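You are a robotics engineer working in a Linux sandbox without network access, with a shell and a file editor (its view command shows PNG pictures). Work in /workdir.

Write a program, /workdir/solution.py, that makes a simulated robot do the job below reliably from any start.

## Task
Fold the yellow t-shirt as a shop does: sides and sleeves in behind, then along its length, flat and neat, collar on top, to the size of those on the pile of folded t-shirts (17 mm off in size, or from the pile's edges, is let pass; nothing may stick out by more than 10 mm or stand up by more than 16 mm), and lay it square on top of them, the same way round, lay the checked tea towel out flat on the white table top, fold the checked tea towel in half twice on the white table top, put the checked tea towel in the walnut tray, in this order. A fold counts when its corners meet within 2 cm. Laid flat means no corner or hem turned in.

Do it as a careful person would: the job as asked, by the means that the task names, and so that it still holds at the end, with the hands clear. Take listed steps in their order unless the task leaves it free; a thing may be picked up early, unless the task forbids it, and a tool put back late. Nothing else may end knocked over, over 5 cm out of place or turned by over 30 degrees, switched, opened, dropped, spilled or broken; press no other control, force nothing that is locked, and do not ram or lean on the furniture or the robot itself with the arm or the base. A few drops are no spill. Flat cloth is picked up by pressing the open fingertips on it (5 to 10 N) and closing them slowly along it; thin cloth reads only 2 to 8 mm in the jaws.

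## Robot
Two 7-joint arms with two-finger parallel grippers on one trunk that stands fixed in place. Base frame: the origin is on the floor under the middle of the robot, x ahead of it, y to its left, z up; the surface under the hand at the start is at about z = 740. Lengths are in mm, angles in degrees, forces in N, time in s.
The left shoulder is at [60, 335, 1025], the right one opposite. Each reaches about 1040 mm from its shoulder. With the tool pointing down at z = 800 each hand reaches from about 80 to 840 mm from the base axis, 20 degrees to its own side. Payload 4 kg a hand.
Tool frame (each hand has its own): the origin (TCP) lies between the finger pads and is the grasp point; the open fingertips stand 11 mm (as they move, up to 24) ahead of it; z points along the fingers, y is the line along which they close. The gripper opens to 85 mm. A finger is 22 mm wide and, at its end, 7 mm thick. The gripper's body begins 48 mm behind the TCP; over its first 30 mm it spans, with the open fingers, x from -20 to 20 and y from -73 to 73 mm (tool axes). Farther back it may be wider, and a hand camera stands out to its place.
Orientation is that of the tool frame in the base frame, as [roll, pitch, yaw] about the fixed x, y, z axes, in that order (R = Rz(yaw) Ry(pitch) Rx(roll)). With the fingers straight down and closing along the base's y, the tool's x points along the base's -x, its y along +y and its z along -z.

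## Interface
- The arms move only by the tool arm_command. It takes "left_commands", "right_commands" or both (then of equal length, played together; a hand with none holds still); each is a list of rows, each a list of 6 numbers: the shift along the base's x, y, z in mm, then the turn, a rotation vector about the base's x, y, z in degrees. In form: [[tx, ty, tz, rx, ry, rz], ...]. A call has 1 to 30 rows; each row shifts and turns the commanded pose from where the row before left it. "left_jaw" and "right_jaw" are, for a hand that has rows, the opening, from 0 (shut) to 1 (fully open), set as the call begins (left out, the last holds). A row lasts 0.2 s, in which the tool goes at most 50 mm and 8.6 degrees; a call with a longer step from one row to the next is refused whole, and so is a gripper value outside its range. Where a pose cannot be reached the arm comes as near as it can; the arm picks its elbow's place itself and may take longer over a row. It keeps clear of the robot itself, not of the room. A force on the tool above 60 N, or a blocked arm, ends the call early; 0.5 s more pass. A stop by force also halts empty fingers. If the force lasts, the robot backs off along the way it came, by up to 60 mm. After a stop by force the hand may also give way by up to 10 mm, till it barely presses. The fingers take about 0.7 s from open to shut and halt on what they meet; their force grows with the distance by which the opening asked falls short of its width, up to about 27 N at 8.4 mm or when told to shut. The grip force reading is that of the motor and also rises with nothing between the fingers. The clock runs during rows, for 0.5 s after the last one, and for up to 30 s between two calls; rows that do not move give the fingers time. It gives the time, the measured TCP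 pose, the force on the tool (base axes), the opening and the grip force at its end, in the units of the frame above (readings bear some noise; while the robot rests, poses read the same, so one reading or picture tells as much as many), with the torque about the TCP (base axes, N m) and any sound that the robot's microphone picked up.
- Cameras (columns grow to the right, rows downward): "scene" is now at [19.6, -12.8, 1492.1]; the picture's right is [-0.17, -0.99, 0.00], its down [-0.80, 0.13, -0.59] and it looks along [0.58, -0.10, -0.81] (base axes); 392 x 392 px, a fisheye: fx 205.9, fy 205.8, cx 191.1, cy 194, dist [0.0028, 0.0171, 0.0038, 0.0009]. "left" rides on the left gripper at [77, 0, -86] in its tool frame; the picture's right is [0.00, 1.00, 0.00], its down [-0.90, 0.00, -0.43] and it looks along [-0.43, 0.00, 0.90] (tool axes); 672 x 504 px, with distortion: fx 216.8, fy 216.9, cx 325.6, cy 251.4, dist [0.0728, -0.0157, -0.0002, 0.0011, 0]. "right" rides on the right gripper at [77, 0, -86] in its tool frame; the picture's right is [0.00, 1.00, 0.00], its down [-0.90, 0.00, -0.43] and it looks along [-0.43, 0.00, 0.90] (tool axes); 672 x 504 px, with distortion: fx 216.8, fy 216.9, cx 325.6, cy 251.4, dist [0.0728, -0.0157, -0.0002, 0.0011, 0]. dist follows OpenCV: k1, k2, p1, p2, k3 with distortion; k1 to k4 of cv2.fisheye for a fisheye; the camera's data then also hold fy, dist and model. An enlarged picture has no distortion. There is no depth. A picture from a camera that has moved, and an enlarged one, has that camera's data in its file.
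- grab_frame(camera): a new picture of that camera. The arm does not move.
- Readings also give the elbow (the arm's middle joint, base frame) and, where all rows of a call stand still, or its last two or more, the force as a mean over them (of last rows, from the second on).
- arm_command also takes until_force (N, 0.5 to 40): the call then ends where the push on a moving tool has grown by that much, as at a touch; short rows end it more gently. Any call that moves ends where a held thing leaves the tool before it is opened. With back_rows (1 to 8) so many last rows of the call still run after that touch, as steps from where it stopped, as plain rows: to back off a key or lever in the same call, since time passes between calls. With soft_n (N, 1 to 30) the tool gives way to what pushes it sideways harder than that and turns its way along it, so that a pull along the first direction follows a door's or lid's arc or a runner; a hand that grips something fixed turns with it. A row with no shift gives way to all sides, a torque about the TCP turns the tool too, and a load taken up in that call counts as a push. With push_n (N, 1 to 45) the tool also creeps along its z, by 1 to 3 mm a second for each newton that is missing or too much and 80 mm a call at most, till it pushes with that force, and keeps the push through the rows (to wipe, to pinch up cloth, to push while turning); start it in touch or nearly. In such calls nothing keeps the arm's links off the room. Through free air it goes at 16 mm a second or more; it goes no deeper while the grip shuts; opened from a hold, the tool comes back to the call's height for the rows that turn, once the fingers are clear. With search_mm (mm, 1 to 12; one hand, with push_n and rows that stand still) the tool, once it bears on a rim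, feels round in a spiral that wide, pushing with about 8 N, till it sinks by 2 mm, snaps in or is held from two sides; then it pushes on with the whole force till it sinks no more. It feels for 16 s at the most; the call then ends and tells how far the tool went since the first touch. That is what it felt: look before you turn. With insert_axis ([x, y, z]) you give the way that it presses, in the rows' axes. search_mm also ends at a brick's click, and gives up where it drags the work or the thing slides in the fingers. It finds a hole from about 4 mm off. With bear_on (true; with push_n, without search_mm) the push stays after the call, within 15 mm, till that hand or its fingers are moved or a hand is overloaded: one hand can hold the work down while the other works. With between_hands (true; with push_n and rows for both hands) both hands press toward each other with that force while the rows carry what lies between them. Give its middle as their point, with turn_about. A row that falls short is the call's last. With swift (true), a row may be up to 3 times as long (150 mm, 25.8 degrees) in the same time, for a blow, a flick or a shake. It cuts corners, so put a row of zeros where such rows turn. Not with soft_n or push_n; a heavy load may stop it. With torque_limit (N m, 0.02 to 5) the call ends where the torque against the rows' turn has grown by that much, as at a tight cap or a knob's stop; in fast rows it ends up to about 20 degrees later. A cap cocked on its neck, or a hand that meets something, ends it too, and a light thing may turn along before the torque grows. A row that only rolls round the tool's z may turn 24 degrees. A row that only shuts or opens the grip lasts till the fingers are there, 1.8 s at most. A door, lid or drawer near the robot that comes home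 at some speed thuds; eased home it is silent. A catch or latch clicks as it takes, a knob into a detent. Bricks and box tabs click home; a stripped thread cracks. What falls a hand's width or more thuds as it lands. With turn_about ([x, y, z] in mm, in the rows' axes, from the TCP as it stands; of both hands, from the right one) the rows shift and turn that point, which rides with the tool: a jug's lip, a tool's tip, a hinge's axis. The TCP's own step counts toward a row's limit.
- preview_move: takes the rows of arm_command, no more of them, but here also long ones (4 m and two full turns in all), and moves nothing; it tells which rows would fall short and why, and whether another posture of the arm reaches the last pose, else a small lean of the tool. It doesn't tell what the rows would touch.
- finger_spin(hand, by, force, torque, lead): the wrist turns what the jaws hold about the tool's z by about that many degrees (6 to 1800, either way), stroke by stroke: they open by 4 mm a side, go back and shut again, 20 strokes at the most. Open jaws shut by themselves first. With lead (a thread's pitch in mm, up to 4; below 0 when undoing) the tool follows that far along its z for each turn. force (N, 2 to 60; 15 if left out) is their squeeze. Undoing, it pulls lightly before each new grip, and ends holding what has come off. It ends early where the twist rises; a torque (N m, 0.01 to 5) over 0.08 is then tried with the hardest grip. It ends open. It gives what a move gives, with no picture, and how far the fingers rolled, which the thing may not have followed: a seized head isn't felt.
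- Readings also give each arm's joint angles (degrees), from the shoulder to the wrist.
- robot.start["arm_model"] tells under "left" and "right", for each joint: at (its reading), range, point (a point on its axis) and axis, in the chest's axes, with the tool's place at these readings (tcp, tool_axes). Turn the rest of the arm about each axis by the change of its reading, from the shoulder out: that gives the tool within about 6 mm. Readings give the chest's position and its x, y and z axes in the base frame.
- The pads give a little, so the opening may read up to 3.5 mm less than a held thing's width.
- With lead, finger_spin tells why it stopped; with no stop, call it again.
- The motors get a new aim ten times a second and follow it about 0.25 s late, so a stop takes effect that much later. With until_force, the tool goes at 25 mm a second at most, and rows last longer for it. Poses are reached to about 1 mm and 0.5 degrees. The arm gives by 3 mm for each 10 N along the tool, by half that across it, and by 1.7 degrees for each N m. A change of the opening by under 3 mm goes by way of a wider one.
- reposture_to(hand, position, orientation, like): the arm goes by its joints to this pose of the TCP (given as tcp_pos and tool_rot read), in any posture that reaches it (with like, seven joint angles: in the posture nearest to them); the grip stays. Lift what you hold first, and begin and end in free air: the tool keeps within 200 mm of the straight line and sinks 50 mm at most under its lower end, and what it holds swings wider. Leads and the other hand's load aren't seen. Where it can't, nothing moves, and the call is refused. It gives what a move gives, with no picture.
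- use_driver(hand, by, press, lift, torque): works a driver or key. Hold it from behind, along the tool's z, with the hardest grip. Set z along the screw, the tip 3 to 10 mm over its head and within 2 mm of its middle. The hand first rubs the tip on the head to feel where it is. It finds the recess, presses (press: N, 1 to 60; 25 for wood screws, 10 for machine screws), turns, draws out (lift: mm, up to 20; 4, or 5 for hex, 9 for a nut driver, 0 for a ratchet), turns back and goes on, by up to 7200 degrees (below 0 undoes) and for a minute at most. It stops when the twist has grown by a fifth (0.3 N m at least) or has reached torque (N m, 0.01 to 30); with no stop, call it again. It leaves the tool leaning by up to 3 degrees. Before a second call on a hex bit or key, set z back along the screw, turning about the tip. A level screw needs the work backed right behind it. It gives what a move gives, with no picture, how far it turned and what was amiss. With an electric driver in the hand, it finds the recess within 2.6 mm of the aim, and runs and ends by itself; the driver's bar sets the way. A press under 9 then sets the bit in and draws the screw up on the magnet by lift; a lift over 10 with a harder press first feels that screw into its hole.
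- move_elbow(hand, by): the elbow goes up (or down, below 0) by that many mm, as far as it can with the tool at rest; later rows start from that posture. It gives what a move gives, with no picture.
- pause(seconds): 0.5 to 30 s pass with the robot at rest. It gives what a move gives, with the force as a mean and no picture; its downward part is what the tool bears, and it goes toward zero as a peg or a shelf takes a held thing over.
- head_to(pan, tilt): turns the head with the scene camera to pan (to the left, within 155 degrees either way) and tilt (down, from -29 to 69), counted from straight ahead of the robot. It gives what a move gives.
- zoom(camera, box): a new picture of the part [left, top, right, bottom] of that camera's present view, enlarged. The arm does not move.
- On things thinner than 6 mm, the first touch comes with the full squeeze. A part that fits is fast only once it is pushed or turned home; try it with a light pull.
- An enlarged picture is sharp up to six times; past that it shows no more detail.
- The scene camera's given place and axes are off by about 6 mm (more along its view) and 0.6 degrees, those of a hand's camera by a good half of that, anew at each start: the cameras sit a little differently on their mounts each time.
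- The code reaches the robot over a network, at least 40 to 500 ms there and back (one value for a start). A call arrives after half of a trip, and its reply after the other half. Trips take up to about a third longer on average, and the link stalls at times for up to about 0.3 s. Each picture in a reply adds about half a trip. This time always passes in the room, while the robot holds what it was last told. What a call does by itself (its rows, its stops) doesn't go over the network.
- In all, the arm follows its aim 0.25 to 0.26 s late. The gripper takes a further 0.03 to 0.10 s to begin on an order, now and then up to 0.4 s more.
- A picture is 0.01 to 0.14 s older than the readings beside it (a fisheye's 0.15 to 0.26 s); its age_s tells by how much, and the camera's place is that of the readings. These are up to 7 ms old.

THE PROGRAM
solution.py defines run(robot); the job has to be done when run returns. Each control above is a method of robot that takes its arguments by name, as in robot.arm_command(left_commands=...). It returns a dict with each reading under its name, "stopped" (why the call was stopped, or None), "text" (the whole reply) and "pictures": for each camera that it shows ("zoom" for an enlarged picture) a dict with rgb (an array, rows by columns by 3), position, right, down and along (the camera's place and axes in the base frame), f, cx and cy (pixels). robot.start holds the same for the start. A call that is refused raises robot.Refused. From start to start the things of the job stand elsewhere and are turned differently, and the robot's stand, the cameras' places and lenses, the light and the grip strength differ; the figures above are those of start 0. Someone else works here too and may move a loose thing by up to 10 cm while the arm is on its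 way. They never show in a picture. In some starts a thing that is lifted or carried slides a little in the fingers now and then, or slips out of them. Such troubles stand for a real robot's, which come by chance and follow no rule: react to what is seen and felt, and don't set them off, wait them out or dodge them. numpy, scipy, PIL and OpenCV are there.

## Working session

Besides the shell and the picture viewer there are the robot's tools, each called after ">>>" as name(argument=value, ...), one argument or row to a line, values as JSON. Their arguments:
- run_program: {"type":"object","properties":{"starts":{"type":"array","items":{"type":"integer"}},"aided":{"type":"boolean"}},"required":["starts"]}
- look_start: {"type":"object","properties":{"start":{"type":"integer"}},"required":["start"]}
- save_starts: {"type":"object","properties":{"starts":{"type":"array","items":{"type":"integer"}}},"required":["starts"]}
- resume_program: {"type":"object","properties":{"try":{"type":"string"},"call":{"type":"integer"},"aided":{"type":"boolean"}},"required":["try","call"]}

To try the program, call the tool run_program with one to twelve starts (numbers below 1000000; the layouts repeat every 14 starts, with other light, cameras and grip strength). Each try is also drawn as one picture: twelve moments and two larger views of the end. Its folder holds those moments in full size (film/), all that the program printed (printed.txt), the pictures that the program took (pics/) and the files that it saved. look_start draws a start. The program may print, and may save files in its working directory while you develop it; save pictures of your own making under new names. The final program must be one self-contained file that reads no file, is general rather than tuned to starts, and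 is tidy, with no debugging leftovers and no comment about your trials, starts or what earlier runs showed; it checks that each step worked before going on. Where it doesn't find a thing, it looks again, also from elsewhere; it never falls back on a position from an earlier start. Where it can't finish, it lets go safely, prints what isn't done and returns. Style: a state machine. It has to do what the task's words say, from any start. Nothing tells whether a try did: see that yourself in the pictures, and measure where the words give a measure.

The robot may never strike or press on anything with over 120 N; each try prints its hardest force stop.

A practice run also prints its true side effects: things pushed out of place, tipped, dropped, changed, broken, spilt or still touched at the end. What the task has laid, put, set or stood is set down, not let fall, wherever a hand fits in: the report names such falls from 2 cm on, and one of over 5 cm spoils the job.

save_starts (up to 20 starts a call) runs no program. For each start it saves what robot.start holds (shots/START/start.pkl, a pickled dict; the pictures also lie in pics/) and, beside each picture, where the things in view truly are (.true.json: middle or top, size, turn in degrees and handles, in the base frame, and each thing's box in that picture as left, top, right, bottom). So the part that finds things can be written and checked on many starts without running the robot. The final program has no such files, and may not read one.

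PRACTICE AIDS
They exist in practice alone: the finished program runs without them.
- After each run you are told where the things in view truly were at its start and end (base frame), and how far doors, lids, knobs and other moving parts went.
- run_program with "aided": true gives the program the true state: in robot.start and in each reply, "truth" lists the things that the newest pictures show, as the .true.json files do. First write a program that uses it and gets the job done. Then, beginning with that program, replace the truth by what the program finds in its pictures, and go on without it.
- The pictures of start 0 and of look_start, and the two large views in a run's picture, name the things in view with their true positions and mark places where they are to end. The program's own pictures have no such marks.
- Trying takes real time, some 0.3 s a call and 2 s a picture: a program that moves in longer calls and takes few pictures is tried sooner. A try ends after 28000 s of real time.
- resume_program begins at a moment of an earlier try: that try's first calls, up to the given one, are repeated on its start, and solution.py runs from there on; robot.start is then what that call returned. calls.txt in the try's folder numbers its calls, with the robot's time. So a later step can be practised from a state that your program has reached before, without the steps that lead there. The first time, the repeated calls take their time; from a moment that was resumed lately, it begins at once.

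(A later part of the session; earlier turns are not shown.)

```bash
cd /workdir && cat src/e*.py && sed -n 1,250p src/f*.py
```

```text
# ---------------------------------------------------------------- reading the shirt
# Pattern points are (from the hem toward the collar, to the left of the middle).

SHIRT_LENGTH, HEM_HALF, SLEEVE_TIP = 435.0, 151.0, np.array([342.0, 243.0])
PATTERN = {
    "hem": [(0, HEM_HALF), (0, 0)],
    "waist": [(110, 153), (0, HEM_HALF)],
    "chest": [(235, 156), (110, 153)],
    "shoulder": [(428, 62), (395, 130)],
    "collar": [(421, 0), (424, 28), (SHIRT_LENGTH, 50), (428, 62)],
}


def pattern_edge(part):
    """Rows of [point, outward direction] along a part of the flat shirt's outline, both halves."""
    rows = []
    for start, end in itertools.pairwise(np.array(PATTERN[part], float)):
        for point in np.linspace(start, end, 2 * round(norm(end - start) / 9) + 1)[1::2]:
            rows.append([*point, *-left_of(unit(end - start))])
    return np.vstack([rows, np.array(rows) * [1, -1, 1, -1]])


class Shirt(Cloth):
    """Parts of its outline are recognised by laying the pattern on it."""

    TURN_WEIGHT = 14.0

    def __init__(self, view, mask, floor=0.0, thickness=5.0):
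        super().__init__(view, mask, floor + thickness / 3, floor + thickness)
        self.tree = cKDTree(np.c_[self.border, self.TURN_WEIGHT * outward(self.border)])
        self.print_shows = view.area(mask & (view.warmth > 0.75) & ~view.grown(~mask, 6)) > 150

    def nearest(self, frame, edge):
        apart, index = self.tree.query(np.c_[frame.world(edge[:, :2]), self.TURN_WEIGHT * edge[:, 2:] @ frame.axes])
        return apart, self.border[index]

    def match(self, frame, *parts):
        """From 0 to 1, how well the worst half of these parts is met."""
        misses = (self.nearest(frame, pattern_edge(part))[0].reshape(2, -1) for part in parts)
        return min(np.exp(-(miss / 12) ** 2).mean(axis=1).min() for miss in misses)

    def refine(self, frame, edge):
        for reach in np.geomspace(40, 8, 14):
            apart, seen = self.nearest(frame, edge)
            weight = 1 / (1 + (apart / reach) ** 2) ** 2
            middle, seen_middle = (np.average(points, axis=0, weights=weight) for points in (edge[:, :2], seen))
            spread = ((edge[:, :2] - middle).T * weight) @ (seen - seen_middle)
            angle = heading([np.trace(spread), spread[0, 1] - spread[1, 0]])
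            frame = Frame(seen_middle - Frame((0, 0), angle).world(middle), angle)
        return frame

    def fit(self, *parts):
        """The pattern's frame in which these parts lie best on the outline."""
        edge = np.vstack([pattern_edge(part) for part in parts])
        frames = []
        for angle in range(0, 360, 20):
            along = Frame(self.centre, angle).local(self.border)[:, 0]
            back = along.min() if "hem" in parts else along.max() - SHIRT_LENGTH
            frames += [self.refine(Frame(Frame(self.centre, angle).world([back, aside]), angle), edge)
                       for aside in (-50, 0, 50)]
        return max(frames, key=lambda frame: np.exp(-(self.nearest(frame, edge)[0] / 10) ** 2).mean())

    def folded_box(self, frame):
        """The rectangle round the folded shirt, turned from the frame's heading to run with its sides."""
        slope = np.mean([self.side(frame, sign)[0][0] for sign in (1, -1)])
        return bounding_box(self.border, frame.angle + np.degrees(np.arctan(slope)))


# ---------------------------------------------------------------- handling cloth, tray and pile

class Bench:
    """The table, what stands on it, and the handling that shirt and towel share."""

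    ZONE_HALF_WIDTH = 255.0
    HOLD_DOWN, SNAG, DRAG = 8.0, 5.0, 3.0

    def __init__(self, arms):
        self.arms = arms
        self.eye = Eye(arms)
        self.table = self.tray = self.pile = self.zone = None
        self.pile_height = 40.0
        self.cloth_borders = {}

    # -- looking

    def calibrate(self):
        sightings = []
        for x in (430, 650, 540):
            spots = {hand: np.array([x, 190 * SIDE[hand]]) for hand in HANDS}
            self.arms.move({hand: pose(spot, 120, heading(spot - self.eye.camera()[:2]))
                            for hand, spot in spots.items()}, jaws=dict.fromkeys(HANDS, 0), rest=3)
            sightings += filter(None, map(self.eye.fingertip, HANDS))
            if len(sightings) >= 4:
                return self.eye.calibrate(sightings)
        raise Setback("the head camera does not make out the fingertips")

    def close_view(self, border, margin=45.0, tile=330.0):
        return self.eye.top_view(border.min(axis=0) - margin, border.max(axis=0) + margin, tile=tile)

    def overview(self):
        """A top view of the whole table; notes where the cloths lie."""
        self.arms.withdraw()
        if self.table is None:
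            view = self.eye.top_view((290, -900), (1100, 900), mm=2, tile=650)
            self.table = find_table(view)
        else:
            view = self.eye.top_view(*self.table.corners(70)[[2, 0]], mm=2, tile=700)
        masks = {"shirt": shirt_mask(view, self.table), "towel": towel_mask(view, self.table)}
        self.cloth_borders = {name: view.outline(mask, 12) for name, mask in masks.items()
                              if view.area(mask) > 4e3}
        return view

    def see_tray(self, overview=None):
        rough = find_tray(overview or self.overview(), self.table)
        self.tray = find_tray(self.close_view(rough.corners(), 60, 480), self.table)
        return self.tray

    def see_pile(self, overview=None):
        rough = find_pile(overview or self.overview(), self.table, self.pile_height)
        self.pile = find_pile(self.close_view(rough.corners(), 60, 420), self.table, self.pile_height)
        return self.pile

    def look(self, name):
        """(top view, mask) of the shirt or the towel, close up."""
        self.arms.withdraw()
        mask_of = shirt_mask if name == "shirt" else towel_mask
        view = self.eye.top_view(*self.zone.corners(70)[[2, 0]] + [[0, -60], [0, 220]], mm=2, tile=1000)
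        mask = mask_of(view, self.table)
        if view.area(mask) < 4e3 or mask[:, :8].any() or mask[:, -8:].any():
            view = self.overview()
            mask = mask_of(view, self.table)
        if view.area(mask) >= 4e3:
            view = self.close_view(view.outline(mask), 40)
            mask = mask_of(view, self.table)
        if view.area(mask) < 4e3:
            raise Setback(f"the {name} is not in view")
        self.cloth_borders[name] = view.outline(mask, 12)
        return view, mask

    def choose_zone(self):
        """The strip of table to work on: before the robot, clear of the pile, with room beside it."""
        pile, table = self.pile.corners(12)[:, 1], self.table
        ys = np.arange(-300.0, 301.0, 5.0)
        on_pile = np.minimum(ys - pile.min(), pile.max() - ys) + self.ZONE_HALF_WIDTH
        cramped = abs(ys - table.origin[1]) + 425 - table.size[1] / 2
        y = ys[np.argmin(abs(ys - 30) + 20 * np.maximum(0, on_pile) + 3 * np.maximum(0, cramped))]
        self.zone = Box((table.origin[0], y), 0, (table.size[0], 2 * self.ZONE_HALF_WIDTH))

    def spot(self, depth, aside=0.0):
        """A point of the working strip, counted from the middle of its near edge."""
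        return self.zone.world([depth - self.zone.size[0] / 2, aside])

    def room(self, points):
        """How near the points come to the pile or the tray, and to which."""
        return min(((thing.beyond(points).min(), thing) for thing in (self.pile, self.tray)), key=lambda near: near[0])

    # -- the tray

    def tray_clearance(self, places, points):
        """Distance from the nearest of the points to the tray at each of these [x, y, heading]."""
        half = self.tray.size / 2 + 4
        along = ray(places[:, 2])[:, None]
        offsets = points - places[:, None, :2]
        return np.maximum(abs((offsets * along).sum(axis=-1)) - half[0],
                          abs((offsets * left_of(along)).sum(axis=-1)) - half[1]).min(axis=1)

    def tray_room(self, places):
        """Free room round the tray at each of these places."""
        cloths = [border for border in self.cloth_borders.values()
                  if min(thing.beyond(border.mean(axis=0)) for thing in (self.tray, self.pile)) > 0]
        obstacles = np.vstack([resample(self.pile.corners(12), 20), *cloths])
        along = abs(ray(places[:, 2]))
        extent = along * (self.tray.size[0] / 2 + 4) + along[:, ::-1] * (self.tray.size[1] / 2 + 4)
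        to_edges = self.table.size / 2 - abs(places[:, :2] - self.table.origin) - extent
        return np.minimum(self.tray_clearance(places, obstacles), to_edges.min(axis=1))

    def tray_places(self, step=20):
        """Places on the table for the tray, as [x, y, heading]."""
        low, high = self.table.corners(-110)[[2, 0]]
        axes = (np.arange(low[0], high[0], step), np.arange(low[1], high[1], step),
                self.tray.angle + np.arange(-90, 91, 15))
        return np.stack(np.meshgrid(*axes), axis=-1).reshape(-1, 3)

    def tray_route(self, goal):
        """The shortest free way to slide the tray to a place, straight or with one bend."""
        start = np.r_[self.tray.origin, self.tray.angle]
        goal = np.r_[goal[:2], start[2] + wrap(goal[2] - start[2], 180)]
        needed = min(12, *(self.tray_room(np.array([start, goal])) - 3))
        bends = self.tray_places(50)
        bends = np.vstack([(start + goal) / 2, bends[self.tray_room(bends) > needed]])
        lengths = norm(bends - start) + norm(bends - goal)
        for bend in bends[np.argsort(lengths)[:400]]:
            route = np.vstack([np.linspace(start, bend, 13), np.linspace(bend, goal, 13)[1:]])
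            if self.tray_room(route).min() > needed:
                return route[::4]
        return None

    def tray_grips(self, route):
        """(cost, plan) for each way that one hand can hold a rim all along the route."""
        found = []
        for hand, rim, flip, tilt in itertools.product(HANDS, range(4), (90, -90), (0, 15, 30, 42)):
            spots = route[:, :2] + (self.tray.size[rim % 2] / 2) * ray(route[:, 2] + 90 * rim)
            yaws = route[:, 2] + 90 * rim + flip
            rolls = yaws - heading(spots - SHOULDER[hand][:2])
            unwind = wrap(rolls.mean()) - rolls.mean()
            track = np.array([pose(spot, TRAY_HEIGHT - 13 - tilt / 10, yaw + unwind, tilt * ray(yaw))
                              for spot, yaw in zip(spots, yaws)])
            roll = abs(rolls + unwind).max()
            if roll < 150 and all(self.arms.posture(hand, p, p[4:])[2] for p in track):
                found.append((tilt + 0.1 * roll + 8 * (rim % 2 == 0), {hand: track}))
        return sorted(found, key=lambda grip: grip[0])

    def slide_tray(self, goals):
        """Take the tray by its rim and slide it toward the first of the goals that one grip can serve."""
        arms = self.arms
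        routes = [route for route in map(self.tray_route, goals) if route is not None]
        for stops, route in itertools.product((7, 5, 3), routes):
            for _, plan in self.tray_grips(route[:stops])[:3]:
                (hand, track), = plan.items()
                if not arms.can_follow(plan):
                    continue
                arms.move({hand: raised(track[0], 110)}, {hand: raised(track[0], 26)}, jaws={hand: 26})
                if arms.move({hand: track[0], "step": 5}, until_force=5)["stopped"]:
                    raise Setback("the fingers do not fit over the tray's rim")
                arms.move(jaws={hand: 0}, rest=1)
                arms.check_hold([hand])
                arms.move(*as_path({hand: raised(track, 2)}, step=35), {hand: track[-1]})
                arms.move(jaws={hand: 20}, rest=1)
                arms.move({hand: raised(track[-1], 90)})
                return
        raise Setback("no way to move the tray")

    # -- the pile

    def push_pile(self, goal):
        """Slide the pile lengthwise with the edges of two upright fingers, steering it as far as it lets."""
        arms, pile = self.arms, self.pile
        along, aside = pile.local(goal.origin)
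        turn = np.clip(wrap(goal.angle - pile.angle), -abs(along) / 5, abs(along) / 5)
        arc = along * np.tan(np.radians(turn / 2))
        frames = steered(pile, pile.moved(along, arc + np.clip(aside - arc, -along ** 2 / 1300, along ** 2 / 1300), turn))

        def at(frame, gap):
            behind = frame.world([-np.sign(along) * (pile.size[0] / 2 + 12 + gap), 0])
            return pose(behind, 5 - finger_retreat(FULL_OPENING), frame.angle)

        plan = arms.choose([[at(pile, 25)] + [at(frame, 0) for frame in frames] + [at(frames[-1], 25)]], 0)
        (hand, track), = plan.items()
        arms.hover({hand: track[0]}, FULL_OPENING, 130)
        arms.move({hand: raised(track[0], 60)})
        if arms.move({hand: track[0], "step": 5}, until_force=6)["stopped"] and arms.at[hand][2] > track[0][2] + 12:
            raise Setback("the fingers do not get down behind the pile")
        arms.move(*as_path(plan, 1, 2, step=12), *as_path(plan, 2, -1, step=20))
        arms.move({hand: track[-1]})

    # -- cloth

    def take(self, plan, opening):
        """Pinch the cloth at the first poses of a plan."""
        poses = as_path(plan)[0]
        self.arms.hover(poses, opening, 130)
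        self.arms.pinch(poses, opening)

    def shift_heap(self, start, goal):
        """Take a heap of cloth by its middle and slide it aside."""
        arms = self.arms
        plan = arms.choose([[pose(start, 6, 0), pose(start, 20, 0), pose(goal, 20, 0), pose(goal, 12, 0)]], 90)
        (hand, track), = plan.items()
        arms.move({hand: raised(track[0], 140)}, {hand: raised(track[0], 30)}, {hand: track[0], "step": 15},
                  jaws={hand: 75})
        arms.move(jaws={hand: 0}, rest=1)
        if not arms.holds(hand):
            self.take({hand: raised(track, -4)}, 50)
        arms.move(*as_path(plan, 1))
        arms.let_go([hand], 70)

    def draw(self, start, goal, lift=25.0):
        """Pinch a point of a cloth and draw it along the table."""
        yaw = heading(goal - start)
        track = [pose(start, 2, yaw), pose(start + 0.25 * (goal - start), lift, yaw),
                 pose(start + 0.8 * (goal - start), lift, yaw), pose(goal, 5, yaw)]
        plan = self.arms.choose([track], 90)
        self.take(plan, 40)
        self.arms.move(*as_path(plan, 1))
        self.arms.let_go(plan, away=dict.fromkeys(plan, 15 * unit(goal - start)))

    def trail_out(self, grip, length, floor=0.0, depth=230.0):
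        """Hang a cloth from one (point, yaw) grip and lay it out long across the working strip."""
        arms = self.arms
        plan = arms.choose([[pose(grip[0], floor + 2, grip[1])]], 60)
        (hand, track), = plan.items()
        self.take(plan, 42)
        yaw = np.clip(track[0][3], -60, 60)

        def at(aside, height, **extra):
            return {hand: pose(self.spot(depth, 25 + SIDE[hand] * aside), height, yaw), **extra}

        arms.move({hand: raised(track[0], 200)}, at(0, length + 70), at(-240, length + 40), rest=4)
        arms.move(at(-160, length - 50, step=35), at(190, 65), at(260, 20, step=30))
        arms.let_go([hand], 45, {hand: np.array([0, 20 * SIDE[hand]])})

    def lift_off(self, cloth, thing, height):
        """Take a cloth well away from the edges of the thing that it lies on, and lay it out beyond that."""
        inner = cloth.view.points[~cloth.view.grown(~cloth.mask, 16)]
        inner = np.vstack([cloth.centre, inner])
        point = inner[abs(thing.beyond(inner)).argmax()]
        depth = thing.corners()[:, 0].max() - self.spot(0)[0] + 110
        self.trail_out((point, 0), 440, height * (thing.beyond(point) < 40), min(depth, 455))

    def lift_and_lay(self, grips, bed, *, outward=None, turn_over=False, opening=40.0, release=4.0, slack=40.0,
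                     wipe=False):
        """Hang a cloth from two (point, yaw) grips, stretch it and lay it down trailing.

        bed(span) gives how far it hangs, and the depth and side of the spot where its middle is to lie.
        It is laid the way that outward, from the cloth to the held edge, then points, which keeps its top
        side up; with turn_over the other way; else away from the robot.
        With wipe, what is laid away from the robot is drawn up over the table's edge, which opens a hem
        that is turned under. Returns where the hands let go.
```

```bash
cd /workdir && sed -n 251,480p src/f*.py
```

```text
        """
        arms = self.arms
        plan = self.choose_lift(grips, slack, outward if wipe else None)
        self.take(plan, opening)
        yaws = {hand: plan[hand][1][3] for hand in HANDS}
        turn = yaws["left"] - plan["left"][0][3]
        away = outward is None or (ray(heading(outward) + turn)[0] > 0) != turn_over
        span = norm(plan["left"][1][:2] - plan["right"][1][:2])
        length, middle, aside = bed(span)

        def pair(depth, height, width, **extra):
            return {**{hand: pose(self.spot(depth, aside + SIDE[hand] * width / 2), height, yaws[hand],
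                                  (0, -SIDE[hand] * lean_apart(width))) for hand in HANDS}, **extra}

        depth, high = (200 if away else 400), length + 50
        ease = 8 * unit(arms.at["right"][:2] - arms.at["left"][:2])
        arms.move({hand: arms.at[hand] + pose(SIDE[hand] * ease, 150, 0) for hand in HANDS}, pair(depth, high, span))
        arms.check_hold(HANDS)
        arms.move(pair(depth, high, min(540, span + 300), step=6), until_force=2.8)
        span = norm(arms.at["left"][:2] - arms.at["right"][:2]) - 6
        self.hung(span)
        length, middle, aside = bed(span)
        sense = 1 if away else -1
        end = middle + sense * length / 2
        if wipe and away:
            arms.move(pair(-55, length + 30, span), rest=1)
            begin = [pair(-55, 85, span), pair(70, 65, span, step=36)]
        else:
            arms.move(pair(end - sense * (length + 90), length + 30, span), rest=3)
            begin = [pair(end - sense * (length - 20), length - 45, span, step=36)]
        arms.move(*begin, pair(end - sense * 70, release + 40, span), pair(end, release, span, step=25))
        ends = np.array([arms.at[hand][:2] for hand in HANDS])
        arms.let_go(HANDS, 28 + 0.7 * release, {hand: np.array([10 * sense, 8 * SIDE[hand]]) for hand in HANDS})
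        return ends

    def stroke_out(self, tracks):
        """Skim outward over a cloth from two points, each hand in turn holding it down for the other."""
        arms = self.arms
        plan = arms.choose([np.array(tracks[0])[[0, 1, 0]], np.array(tracks[1])[[0, 0, 1]]], 30)
        starts = as_path(plan)[0]
        arms.move({hand: raised(p, 90) for hand, p in starts.items()})
        for turn, (stroking, holding) in enumerate(itertools.permutations(plan), 1):
            arms.move({hand: raised(p, 28) for hand, p in starts.items()}, jaws={stroking: 0, holding: 8}, rest=SETTLE)
            arms.sync()
            arms.move({**starts, "step": 15})
            arms.bear([holding], self.HOLD_DOWN, bear_on=True)
            arms.move({stroking: plan[stroking][turn], "step": 5}, until_force=self.SNAG)
            arms.move({hand: raised(arms.at[hand], 40 * turn) for hand in HANDS})

    def tug(self, tracks):
        """Press on two points of a cloth and draw them along the table."""
        arms = self.arms
        plan = arms.choose(tracks, 60)
        arms.move(*({hand: raised(track[0], by) for hand, track in plan.items()} for by in (90, 14, 0)),
                  jaws=dict.fromkeys(HANDS, 0))
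        arms.bear(HANDS, 2 * self.DRAG)
        arms.slide(plan, self.DRAG)
        arms.move({hand: raised(arms.at[hand], 90) for hand in HANDS})

    def pat(self, points, yaw, height):
        """Press a folded cloth down to a height at some points."""
        plan = self.arms.choose([[pose(point, height + above, yaw) for point in points for above in (33, 0, 0, 33)]], 0)
        self.arms.hover(as_path(plan)[0], 30, 60)
        self.arms.move(*as_path(plan, step=20))

    def hung(self, span):
        pass

    def choose_lift(self, grips, slack, lead):
        """Plan from two pinches to where the hands are side by side; lead had better point ahead then."""
        span = max(140, norm(grips[0][0] - grips[1][0]) - 15)
        found = []
        for ordered in (grips, grips[::-1]):
            turn = wrap(90 - heading(ordered[0][0] - ordered[1][0]))
            tracks = [[pose(point, 2, yaw), pose(self.spot(300, SIDE[hand] * span / 2), 200, yaw + turn,
                                                 (0, -SIDE[hand] * lean_apart(span)))]
                      for hand, (point, yaw) in zip(HANDS, ordered)]
            awkward = 0.4 * abs(turn) + (0 if lead is None or ray(heading(lead) + turn)[0] > 0 else 120)
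            if abs(turn) < 125:
                found += [(cost + awkward, plan) for cost, plan in self.arms.plans(tracks, slack, [HANDS])]
        return self.arms.first_workable(found)

    def carry(self, ways, span, *, twist=90.0, opening=36.0, stretch=0.0, settle=3):
        """Pinch the cloth at two points and lead both hands, side by side, through the ways.

        A way is (frame, along, height, lean): the hands' middle lies that far along the frame's heading.
        They rest after the first few ways, let go at the last but one and leave by the last.
        """
        arms = self.arms
        yaws = np.unwrap([frame.angle for frame, *_ in ways], period=360) + twist
        tracks = [[pose(frame.world([along, sign * (span + stretch * (i > 0)) / 2]), height, yaws[i],
                        [lean, -sign * lean_apart(span)] @ frame.axes)
                   for i, (frame, along, height, lean) in enumerate(ways)] for sign in (1, -1)]
        plan = arms.choose(tracks, 10)
        self.take(plan, opening)
        arms.move(*as_path(plan, 1, settle, step=40), rest=2)
        arms.sync()
        arms.check_hold(HANDS)
        self.held()
        arms.move(*as_path(plan, settle, -1, step=30))
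        out = {hand: track[-1] - track[-2] for hand, track in plan.items()}
        arms.let_go(HANDS, away={hand: out[hand][:2] for hand in HANDS}, rise=out["left"][2])

    def held(self):
        pass

    def fold_under(self, crease, span, goal, hang, **options):
        """Lift a cloth by a crease till it hangs, and lay it down with the crease leading.

        What lay ahead of the crease, a frame, ends underneath; the crease ends at the goal.
        """
        aloft = crease.moved(-0.3 * hang)
        start = goal.moved(-hang - 30)
        ways = [(crease, 0, 2, 0)] + [(aloft.toward(start, part), 0, hang + 25, 0) for part in (0, 1 / 3, 2 / 3, 1)]
        landing = [(goal, 25 - hang, hang - 35, 0)]
        self.carry(ways + landing + laying(goal, 7, 28), span, settle=len(ways), **options)

    def take_by_sides(self, points, least_width, scoop):
        """Take an end that overhangs the table's edge from the left and the right. Gives the points taken.

        The lower fingers first reach in farther by scoop and lift the corners, which may droop.
        """
        arms = self.arms
        under = points + [[0, -scoop], [0, scoop]]
        arms.move(from_sides(points, 110), from_sides(points, 36), jaws=dict.fromkeys(HANDS, 72), rest=SETTLE)
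        arms.sync()
        descent = from_sides(points, 24), from_sides(points, -17, step=5), from_sides(under, -17, step=5)
        if arms.move(*descent, until_force=6)["stopped"] and arms.at["left"][2] > -6:
            raise Setback("the fingers do not get past the table's edge")
        arms.move(*(from_sides(under, height) for height in (-17, -17, -1)), jaws=dict.fromkeys(HANDS, 46))
        arms.move(from_sides(points, -4), jaws=dict.fromkeys(HANDS, 16))
        arms.move(jaws=dict.fromkeys(HANDS, 0), rest=1)
        arms.sync()
        if min(map(arms.width, HANDS)) < least_width:
            self.leave_by_sides(0)
            raise Setback("a layer is missing from the fingers")
        return np.array([arms.at[hand][:2] for hand in HANDS])

    def leave_by_sides(self, rise):
        self.arms.let_go(HANDS, 18, {hand: np.array([0, 35 * SIDE[hand]]) for hand in HANDS}, rise)

    def fold_over(self, starts, ends, least_width):
        """Turn an overhanging end over, so that two of its points (left, right) come to lie at the ends."""
        taken = self.take_by_sides(starts, least_width, 11)
        way = ends + (taken - starts) * [-1, 1] - taken
        length = way[:, 0].mean()
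        # part of the way, height, roll, tilt
        arc = [(12 / length, 18, 15, 53), (0.2, 0.2 * length, 50, 68), (0.5, 0.41 * length, 90, 75),
               (0.8, 0.27 * length, 125, 70), (0.95, 0.11 * length, 160, 55), (1, 8, 180, 45)]
        self.held()
        self.arms.move(*(from_sides(taken + part * way, *rest, step=25) for part, *rest in arc))
        self.leave_by_sides(12)

    def lift_over_rim(self, starts, ends):
        """Hang a folded cloth from its overhanging end and draw it into the tray over the far rim."""
        self.take_by_sides(starts, TWO_LAYERS, 0)
        # shift ahead, height, roll, tilt
        up = [(starts, 10, 18, 15, 53), (starts, 50, 80, 50, 66), (starts, 115, 170, 80, 73), (ends, 205, 170, 80, 73)]
        down = [(ends, 205, 122, 80, 73), (ends, 150, 120, 70, 71), (ends, 108, 100, 50, 64), (ends, 72, 62, 25, 52),
                (ends, 50, 34, 5, 42), (ends, 0, TRAY_FLOOR + 8, 3, 38)]
        for ways in (up, down):
            self.arms.check_hold(HANDS)
            self.held()
            self.arms.move(*(from_sides(points + [shift, 0], *rest, step=25) for points, shift, *rest in ways))
        self.leave_by_sides(35)

    def set_down(self):
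        """Lower what the hands hold onto the table, let go and clear them."""
        arms = self.arms
        arms.sync()
        shut = [hand for hand in HANDS if arms.jaws[hand] == 0]
        high = [hand for hand in shut if arms.holds(hand) and arms.at[hand][2] > 30]
        if high and self.zone:
            with contextlib.suppress(Setback):
                arms.withdraw([hand for hand in HANDS if not arms.holds(hand)])
                middle = np.mean([arms.at[hand][:2] for hand in high], axis=0)
                shift = self.spot(320, 120) - middle
                over = {hand: np.r_[arms.at[hand][:2] + shift, 330, arms.at[hand][3], 0, 0] for hand in high}
                low = {hand: p + pose((-110, 0), 65 - p[2], 0) for hand, p in over.items()}
                arms.move(over, low)
                arms.move({hand: raised(p, -55) for hand, p in low.items()}, until_force=4)
        with contextlib.suppress(Setback):
            if shut:
                arms.move(jaws=dict.fromkeys(shut, 28), rest=2)
            arms.move({hand: raised(arms.at[hand], 100) for hand in HANDS})
        for hand in sorted(HANDS, key=lambda hand: -SIDE[hand] * arms.at[hand][1]):
            with contextlib.suppress(Setback):
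                arms.withdraw([hand])
                continue
            with contextlib.suppress(Setback):
                arms.reset_posture(hand)


def lean_apart(span):
    """How far two hands lean apart to have room side by side."""
    return np.interp(span, [140, 260], [15, 0])


def from_sides(points, height, roll=0, tilt=45, **extra):
    """The way at which the hands point inward at two points (left, right), rolled about the line between them."""
    ahead = np.interp(points[:, 0].mean(), [350, 520], [5, 0])
    return {**{hand: pose(point, height, SIDE[hand] * roll, [ahead, -SIDE[hand] * tilt])
               for hand, point in zip(HANDS, points)}, **extra}


def strokes(starts, ways):
    """Tracks for fingertips that slide broadside from two points."""
    return [[pose(point, 3.2, heading(way) + 90) for point in (start, start + way)]
            for start, way in zip(starts, np.broadcast_to(ways, (2, 2)))]


def laying(goal, release, tilt):
    """The last ways of a carry: tow the held edge to the goal, fingers trailing, and leave ahead."""
    return [(goal, -90, release + 43, -tilt / 2), (goal, -33, release + 20, -tilt), (goal, 0, release, -tilt),
            (goal, 8 + 0.4 * tilt, release + 22, -tilt)]


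def between(points, heading_near):
    """(frame, span) of a line through two points, headed square to it and nearest to the given way."""
    across = heading(points[1] - points[0]) + 90
    return Frame(np.mean(points, axis=0), heading_near + wrap(across - heading_near, 180)), norm(points[1] - points[0])
```

```bash
cd /workdir && sed -n 1,330p src/g*.py
```

```text
# ---------------------------------------------------------------- the job

class Job:
    """The state machine. A state is a method that looks, acts and names the next state."""

    # state: (how often it may be entered, what follows a setback, what follows if it is out of reach)
    STATES = {
        "survey": (3, "survey", "survey"),
        "park_tray": (16, "park_tray", "park_tray"),
        "spread_shirt": (40, "spread_shirt", "spread_shirt"),
        "lift_shirt": (24, "spread_shirt", "shake_out_shirt"),
        "shake_out_shirt": (8, "spread_shirt", "spread_shirt"),
        "fold_first_side": (8, "spread_shirt", "lift_shirt"),
        "fold_second_side": (8, "fold_second_side", "shake_out_shirt"),
        "fetch_pile": (12, "fetch_pile", "clear_pile"),
        "fold_onto_pile": (6, "fetch_pile", "clear_pile"),
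        "check_shirt": (6, "clear_pile", "clear_pile"),
        "clear_pile": (10, "clear_pile", "clear_pile"),
        "return_pile": (20, "return_pile", "return_pile"),
        "spread_towel": (90, "spread_towel", "spread_towel"),
        "lift_towel": (40, "spread_towel", "spread_towel"),
        "smooth_towel": (30, "spread_towel", "spread_towel"),
        "shift_towel": (30, "spread_towel", "spread_towel"),
        "check_fold": (40, "check_fold", "clear_tray"),
        "edge_towel": (50, "check_fold", "clear_tray"),
        "halve_towel": (16, "check_fold", "clear_tray"),
        "quarter_towel": (12, "check_fold", "clear_tray"),
        "fetch_tray": (20, "fetch_tray", "fetch_tray"),
        "load_tray": (8, "check_fold", "clear_tray"),
        "check_towel": (8, "clear_tray", "clear_tray"),
        "clear_tray": (12, "clear_tray", "park_tray"),
        "return_tray": (8, "return_tray", "return_tray"),
    }
    PATIENCE = 2100.0
    STEPS = ("fold the t-shirt and lay it on the pile", "put the pile back in its place",
             "lay the tea towel out flat", "fold the tea towel in half twice", "put the tea towel in the tray",
             "put the tray back in its place")
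    STRIP_LENGTH, STRIP_WIDTHS, HEM_GAP = 446.0, np.array([178.0, 174.0]), 14.0
    COLLAR_HALF, TOW_HEIGHT = 230.0, 78.0
    EDGE_GRIP = 19.0
    # for each round of strokes: the least part of the towel's area, the most that a side and a corner may lack
    WORTH_STROKING = ((0.865, 72, 30), (0.9, 55, 20), (0.92, 42, 17))

    def __init__(self, robot):
        self.arms = Arms(robot)
        self.bench = Bench(self.arms)
        self.visits = Counter()
        self.done = dict.fromkeys(self.STEPS, False)
        self.pile_home = self.tray_home = self.dock = None
        self.shirt = self.shirt_frame = self.packet_offset = None
        self.towel = None
        self.folds = 0
        self.given_up = False
        self.last_held = np.empty((0, 2))
        self.best_area = 0.0
        self.tries = Counter()

    def run(self, state="survey"):
        while state != "finished":
            limit, after_setback, if_out_of_reach = self.STATES[state]
            self.visits[state] += 1
            out_of_time = state.startswith("lift") and self.arms.reading["time_s"] > self.PATIENCE
            if self.visits[state] > limit or out_of_time:
                state = self.give_up(state)
                continue
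            try:
                state = getattr(self, state)()
            except Setback as setback:
                print(f"{state}: {setback}")
                self.bench.set_down()
                state = if_out_of_reach if isinstance(setback, OutOfReach) else after_setback
        left = [step for step, done in self.done.items() if not done]
        print("Not done: " + "; ".join(left) if left else "The job is done.")

    def give_up(self, state):
        """Leave the rest undone, but put the pile and the tray back."""
        print(f"Giving up in {state}.")
        self.given_up = True
        if state in ("survey", "return_tray"):
            return "finished"
        return "return_tray" if state == "return_pile" else "return_pile"

    def may_try(self, what, times):
        self.tries[what] += 1
        return self.tries[what] <= times

    def mark(self, step, done=True):
        self.done[self.STEPS[step]] = done

    # -- making room

    def survey(self):
        bench = self.bench
        for hand in HANDS:
            self.arms.reset_posture(hand)
        bench.calibrate()
        view = bench.overview()
        self.tray_home = bench.see_tray(view)
        bench.pile_height = self.arms.feel_height(find_pile(view, bench.table, bench.pile_height).origin, 85) + 2
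        self.arms.withdraw()
        self.pile_home = bench.see_pile(view)
        bench.choose_zone()
        self.dock = self.choose_dock()
        return "park_tray"

    def choose_dock(self):
        """Where the pile is to stand for both hands to reach it, with room for the shirt before its collar."""
        pile, table = self.bench.pile, self.bench.table
        near, left = table.origin + table.size / [-2, 2]
        ahead = pile.size[0] / 2 + self.HEM_GAP + self.STRIP_LENGTH
        y = min(-170, left - 20 - ahead)
        way = y - pile.origin[1]
        leans = np.arange(-4.0, 13.0)
        arc = pile.origin[0] - way * np.tan(np.radians(wrap(pile.angle - 90) + leans) / 2)
        xs = arc + np.clip(near + 128 - arc, -way ** 2 / 2000, way ** 2 / 2000)
        best = np.argmin(abs(xs - ahead * np.sin(np.radians(leans)) - near - 130) + 3 * abs(leans))
        return Frame((xs[best], y), 90 + leans[best])

    def park_tray(self):
        """Slide the tray out of the room that the cloths and the pile need."""
        bench = self.bench
        tray = bench.see_tray()
        beside_dock = self.dock.moved(350, -90)
        areas = [bench.zone, Box(beside_dock.origin, beside_dock.angle, (480, 400))]
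        areas += [Box(frame.origin, frame.angle, bench.pile.size + [90, 40])
                  for frame in steered(self.pile_home, self.dock, 4)]
        needed = np.vstack([resample(area.corners(-inset), 40) for area in areas
                            for inset in np.arange(0, area.size.min() / 2, 90)])
        if bench.tray_clearance(np.r_[tray.origin, tray.angle][None], needed)[0] > -12 or not self.may_try("park", 4):
            del self.tries["park"]
            return "spread_towel" if self.packet_offset else "spread_shirt"
        places = bench.tray_places()
        places = places[bench.tray_room(places) > 10]
        cost = (norm(places - np.r_[tray.origin, tray.angle]) + 4 * np.maximum(0, 35 - bench.tray_room(places))
                + 25 * np.maximum(0, 5 - bench.tray_clearance(places, needed)))
        places = places[np.argsort(cost)]
        sides = np.sign(bench.zone.local(places[:, :2])[:, 1])
        bench.slide_tray([*places[sides == sides[0]][:48:6], *places[sides != sides[0]][:48:12]])
        return "park_tray"

    def clear_towel_away(self, far):
        """Slide the heaped towel beside the working strip, and with far into the table's far corner."""
        bench = self.bench
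        if "towel" not in bench.cloth_borders:
            return False
        heap = bounding_box(bench.cloth_borders["towel"], 0)
        middle = heap.origin - [12, 0]
        edge = bench.table.corners(-15)[0] - heap.size / 2
        goal = np.minimum(bench.spot(570, 235 + heap.size[1] / 2), edge)
        goal = np.array([goal[0] if far else middle[0], max(goal[1], min(middle[1], edge[1]))])
        if norm(goal - middle) < (90 if far else 35):
            return False
        bench.shift_heap(middle, goal)
        bench.overview()
        return True

    # -- the shirt

    def see_shirt(self, floor=0.0, thickness=5.0):
        self.shirt = Shirt(*self.bench.look("shirt"), floor, thickness)
        return self.shirt

    def spread_shirt(self):
        """See whether the shirt lies flat and face up."""
        if self.visits["spread_shirt"] == 1:
            self.clear_towel_away(far=False)
        shirt = self.see_shirt()
        if shirt.area > 1.15e5 and shirt.print_shows:
            self.shirt_frame = whole = shirt.fit(*PATTERN)
            if (shirt.match(whole, "chest") > 0.5 and shirt.match(whole, "hem", "waist") > 0.25
                    and shirt.match(whole, "shoulder", "collar") > 0.1):
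                del self.tries["shirt lift"]
                return "fold_first_side"
        return "lift_shirt" if self.may_try("shirt lift", 7) else "shake_out_shirt"

    def lift_shirt(self):
        """Lift the shirt by its shoulders if they show, else by its tips, and lay it down trailing."""
        shirt = self.shirt
        top = shirt.fit("collar", "shoulder", "chest") if shirt.area > 6e4 else None
        if top and shirt.match(top, "collar") + shirt.match(top, "shoulder") > 1.0:
            outward = top.axes[0]
            grips = [(shirt.closest(top.world([396, 130 * sign])) - 16 * outward, top.angle) for sign in (1, -1)]
            with contextlib.suppress(OutOfReach):
                self.bench.lift_and_lay(grips, lambda span: (385, 275, 0), outward=outward,
                                        turn_over=not shirt.print_shows, opening=34)
                return "spread_shirt"
        self.lift_by_tips(Cloth(shirt.view, shirt.view.opened(shirt.mask, 9)))
        return "spread_shirt"

    def lift_by_tips(self, heap):
        """Lift a cloth by its near left and near right tips; draw them apart first if they lie to one side."""
        bench = self.bench
        grips = [heap.tip_grip(heap.extreme(ray(way)), 18) for way in (140, -112)]
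        for hand, (point, _) in zip(HANDS, grips):
            if SIDE[hand] * bench.zone.local(point)[1] < 20:
                return bench.draw(point, bench.spot(350, 100 * SIDE[hand]))
        try:
            bench.lift_and_lay(grips, lambda span: (390, 280, 0), opening=44)
        except OutOfReach:
            bench.draw(grips[1][0], bench.spot(300, -170))

    def shake_out_shirt(self):
        """Hang the shirt from one end, so that all its folds fall open."""
        shirt = self.see_shirt()
        way = self.shirt_frame.axes[0] if self.shirt_frame else ray(90)
        del self.tries["shirt lift"]
        self.bench.trail_out(shirt.tip_grip(shirt.extreme(way), 20), 460)
        return "spread_shirt"

    def side_crease(self, frame, asides):
        """The two points, at hem and shoulder, by which a side is folded under."""
        return np.array([frame.world([self.shirt.crossing(frame, asides[0])[0] + 17, asides[0]]),
                         frame.world([self.shirt.crossing(frame, asides[1])[1] - 19, asides[1]])])

    def fold_first_side(self):
        """Hang the shirt from one side's crease and lay it down in line with the pile's dock."""
        frame = self.shirt_frame
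        neck = self.shirt.refine(frame, np.vstack([pattern_edge("collar"), pattern_edge("shoulder")])).world([410, 0])
        frame = Frame(frame.origin, heading(neck - frame.origin))
        if self.clear_towel_away(far=True):
            self.clear_towel_away(far=True)
        points = self.side_crease(frame, self.STRIP_WIDTHS / 2 + 3)
        self.shirt_frame = self.dock.moved(self.bench.pile.size[0] / 2 + self.HEM_GAP + 5)
        crease, span = between(points, frame.angle + 90)
        goal, _ = between(self.shirt_frame.world(frame.local(points)), self.shirt_frame.angle + 90)
        self.bench.fold_under(crease, span, goal.moved(-12), 310, stretch=4)
        return "fold_second_side"

    def fold_second_side(self):
        """Lift the other crease till side and sleeve hang, and lay it down again with them behind."""
        shirt, frame = self.see_shirt(), self.shirt_frame
        edge, stray = shirt.side(frame, 1)
        size = bounding_box(shirt.border, frame.angle).size
        self.note("first side", np.polyval(edge, [15, 400]), stray, size, shirt.area)
        if size[1] < self.STRIP_WIDTHS[1] + 25:
            return "fetch_pile"
        if self.fault(not shirt.print_shows or stray > 14 or abs(size[0] - self.STRIP_LENGTH) > 35
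                      or abs(np.polyval(edge, [15, 400]) - self.STRIP_WIDTHS / 2).max() > 25, "first side fold"):
            return "shake_out_shirt"
        points = self.side_crease(frame, np.polyval(edge, [15, 400]) - self.STRIP_WIDTHS - 3)
        crease, span = between(points, frame.angle - 90)
        lift = [(crease, along, height, 0) for along, height in ((0, 2), (-60, 110), (-165, 172), (-150, 135))]
        self.bench.carry(lift + laying(crease.moved(-12), 7, 28), span, stretch=4)
        return "fetch_pile"

    def fetch_pile(self):
        """Check the strip that the shirt now is, and push the pile up to its hem."""
        bench = self.bench
        shirt = self.see_shirt(thickness=10)
        strip = shirt.folded_box(self.shirt_frame)
        (left, left_stray), (right, right_stray) = (shirt.side(strip, sign) for sign in (1, -1))
        widths = np.polyval(left - right, [-200, 180])
        self.note("strip", strip.origin, strip.angle, strip.size, widths, left_stray, right_stray)
        if self.fault(not shirt.print_shows or abs(strip.size[0] - self.STRIP_LENGTH) > 30
                      or max(left_stray, right_stray) > 14 or abs(widths - self.STRIP_WIDTHS).max() > 24, "strip"):
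            return "clear_pile"
        self.shirt_frame = strip
        pile = bench.see_pile()
        goal = strip.moved(-strip.size[0] / 2 - self.HEM_GAP - pile.size[0] / 2)
        if pile.local(goal.origin)[0] > 25:
            bench.push_pile(goal)
            pile = bench.see_pile()
        self.note("pile", goal.local(pile.origin), pile.angle - goal.angle)
        return "fetch_pile" if pile.local(goal.origin)[0] > 40 else "fold_onto_pile"

    def fold_onto_pile(self):
        """Tow the strip by its middle, low over its own hem half, which rolls under, and onto the pile."""
        strip, pile, floor = self.shirt_frame, self.bench.pile, self.bench.pile_height
        crease = strip.moved(strip.size[0] / 2 - self.COLLAR_HALF, turn=180)
        sides = self.shirt.crossing(crease.moved(0, turn=90), 0)
        crease = crease.moved(0, np.mean(sides))
        goal = pile.moved(12 - pile.size[0] / 2, turn=180)
        high = self.TOW_HEIGHT
        tow = [(crease.toward(goal, part), 0, height, 0) for part, height in
               ((0, 2), (0.06, 0.65 * high), (0.22, high), (0.5, high + 10), (0.66, floor + 20 + 0.55 * high))]
        self.bench.carry(tow + laying(goal, floor + 11, 20), np.ptp(sides) - 42, opening=44, settle=4)
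        self.arms.withdraw()
        with contextlib.suppress(OutOfReach):
            self.bench.pat(pile.world([[-88, 60], [-88, -60]]), pile.angle, floor + 12)
        return "check_shirt"

    def check_shirt(self):
        """Measure the folded shirt against the pile under it."""
        bench, pile = self.bench, self.bench.pile
        shirt = self.see_shirt(bench.pile_height, 22)
        view, box, local = shirt.view, shirt.folded_box(pile), pile.local(shirt.border)
        half = pile.size / 2 + [6, 4]
        (left, left_stray), (right, right_stray) = (shirt.side(pile, sign) for sign in (1, -1))
        ends = np.array([local[:, 0].max(), -local[:, 0].min()]) - half[0]
        sides = np.array([np.polyval(left, [-90, 80]), -np.polyval(right, [-90, 80])]) - half[1]
        off = max(abs(ends).max(), abs(sides).max(), abs(ends.sum()), abs(sides.sum(axis=0)).max())
        bare = view.area(view.opened(pile_colours(view, bench.table), 4) & (pile.beyond(view.points) > 38))
        self.note("packet", ends, sides, left_stray, right_stray, bare)
        if self.fault(not shirt.print_shows or off > 18 or max(left_stray, right_stray) > 10 or bare > 1500,
                      "folded shirt"):
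            return "clear_pile"
        self.mark(0)
        self.packet_offset = (*box.local(pile.origin), pile.angle - box.angle)
        return "return_pile"

    def clear_pile(self):
        """Get a shirt that is to be folded anew off the pile."""
        bench, shirt = self.bench, self.see_shirt()
        if bench.pile.beyond(np.vstack([shirt.border, shirt.centre])).min() > 0:
            return "return_pile"
        bench.lift_off(shirt, bench.pile, bench.pile_height + 15)
        return "clear_pile"

    def return_pile(self):
        bench = self.bench
        if self.packet_offset:
            under = self.see_shirt(bench.pile_height, 22).folded_box(bench.pile).moved(*self.packet_offset)
            bench.pile = Box(under.origin, under.angle, bench.pile.size)
        else:
            bench.see_pile()
        miss = bench.pile.local(self.pile_home.origin)
        self.note("pile from home", miss, bench.pile.angle - self.pile_home.angle)
        if abs(miss[0]) > 15 and self.may_try("push", 4):
            bench.push_pile(self.pile_home)
            bench.pile = self.pile_home
            return "return_pile"
        del self.tries["push"]
        self.mark(1, norm(miss) < 40)
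        if self.given_up:
            return "return_tray"
        return "spread_towel" if self.packet_offset else "shake_out_shirt"

    # -- the towel

    def see_towel(self):
```

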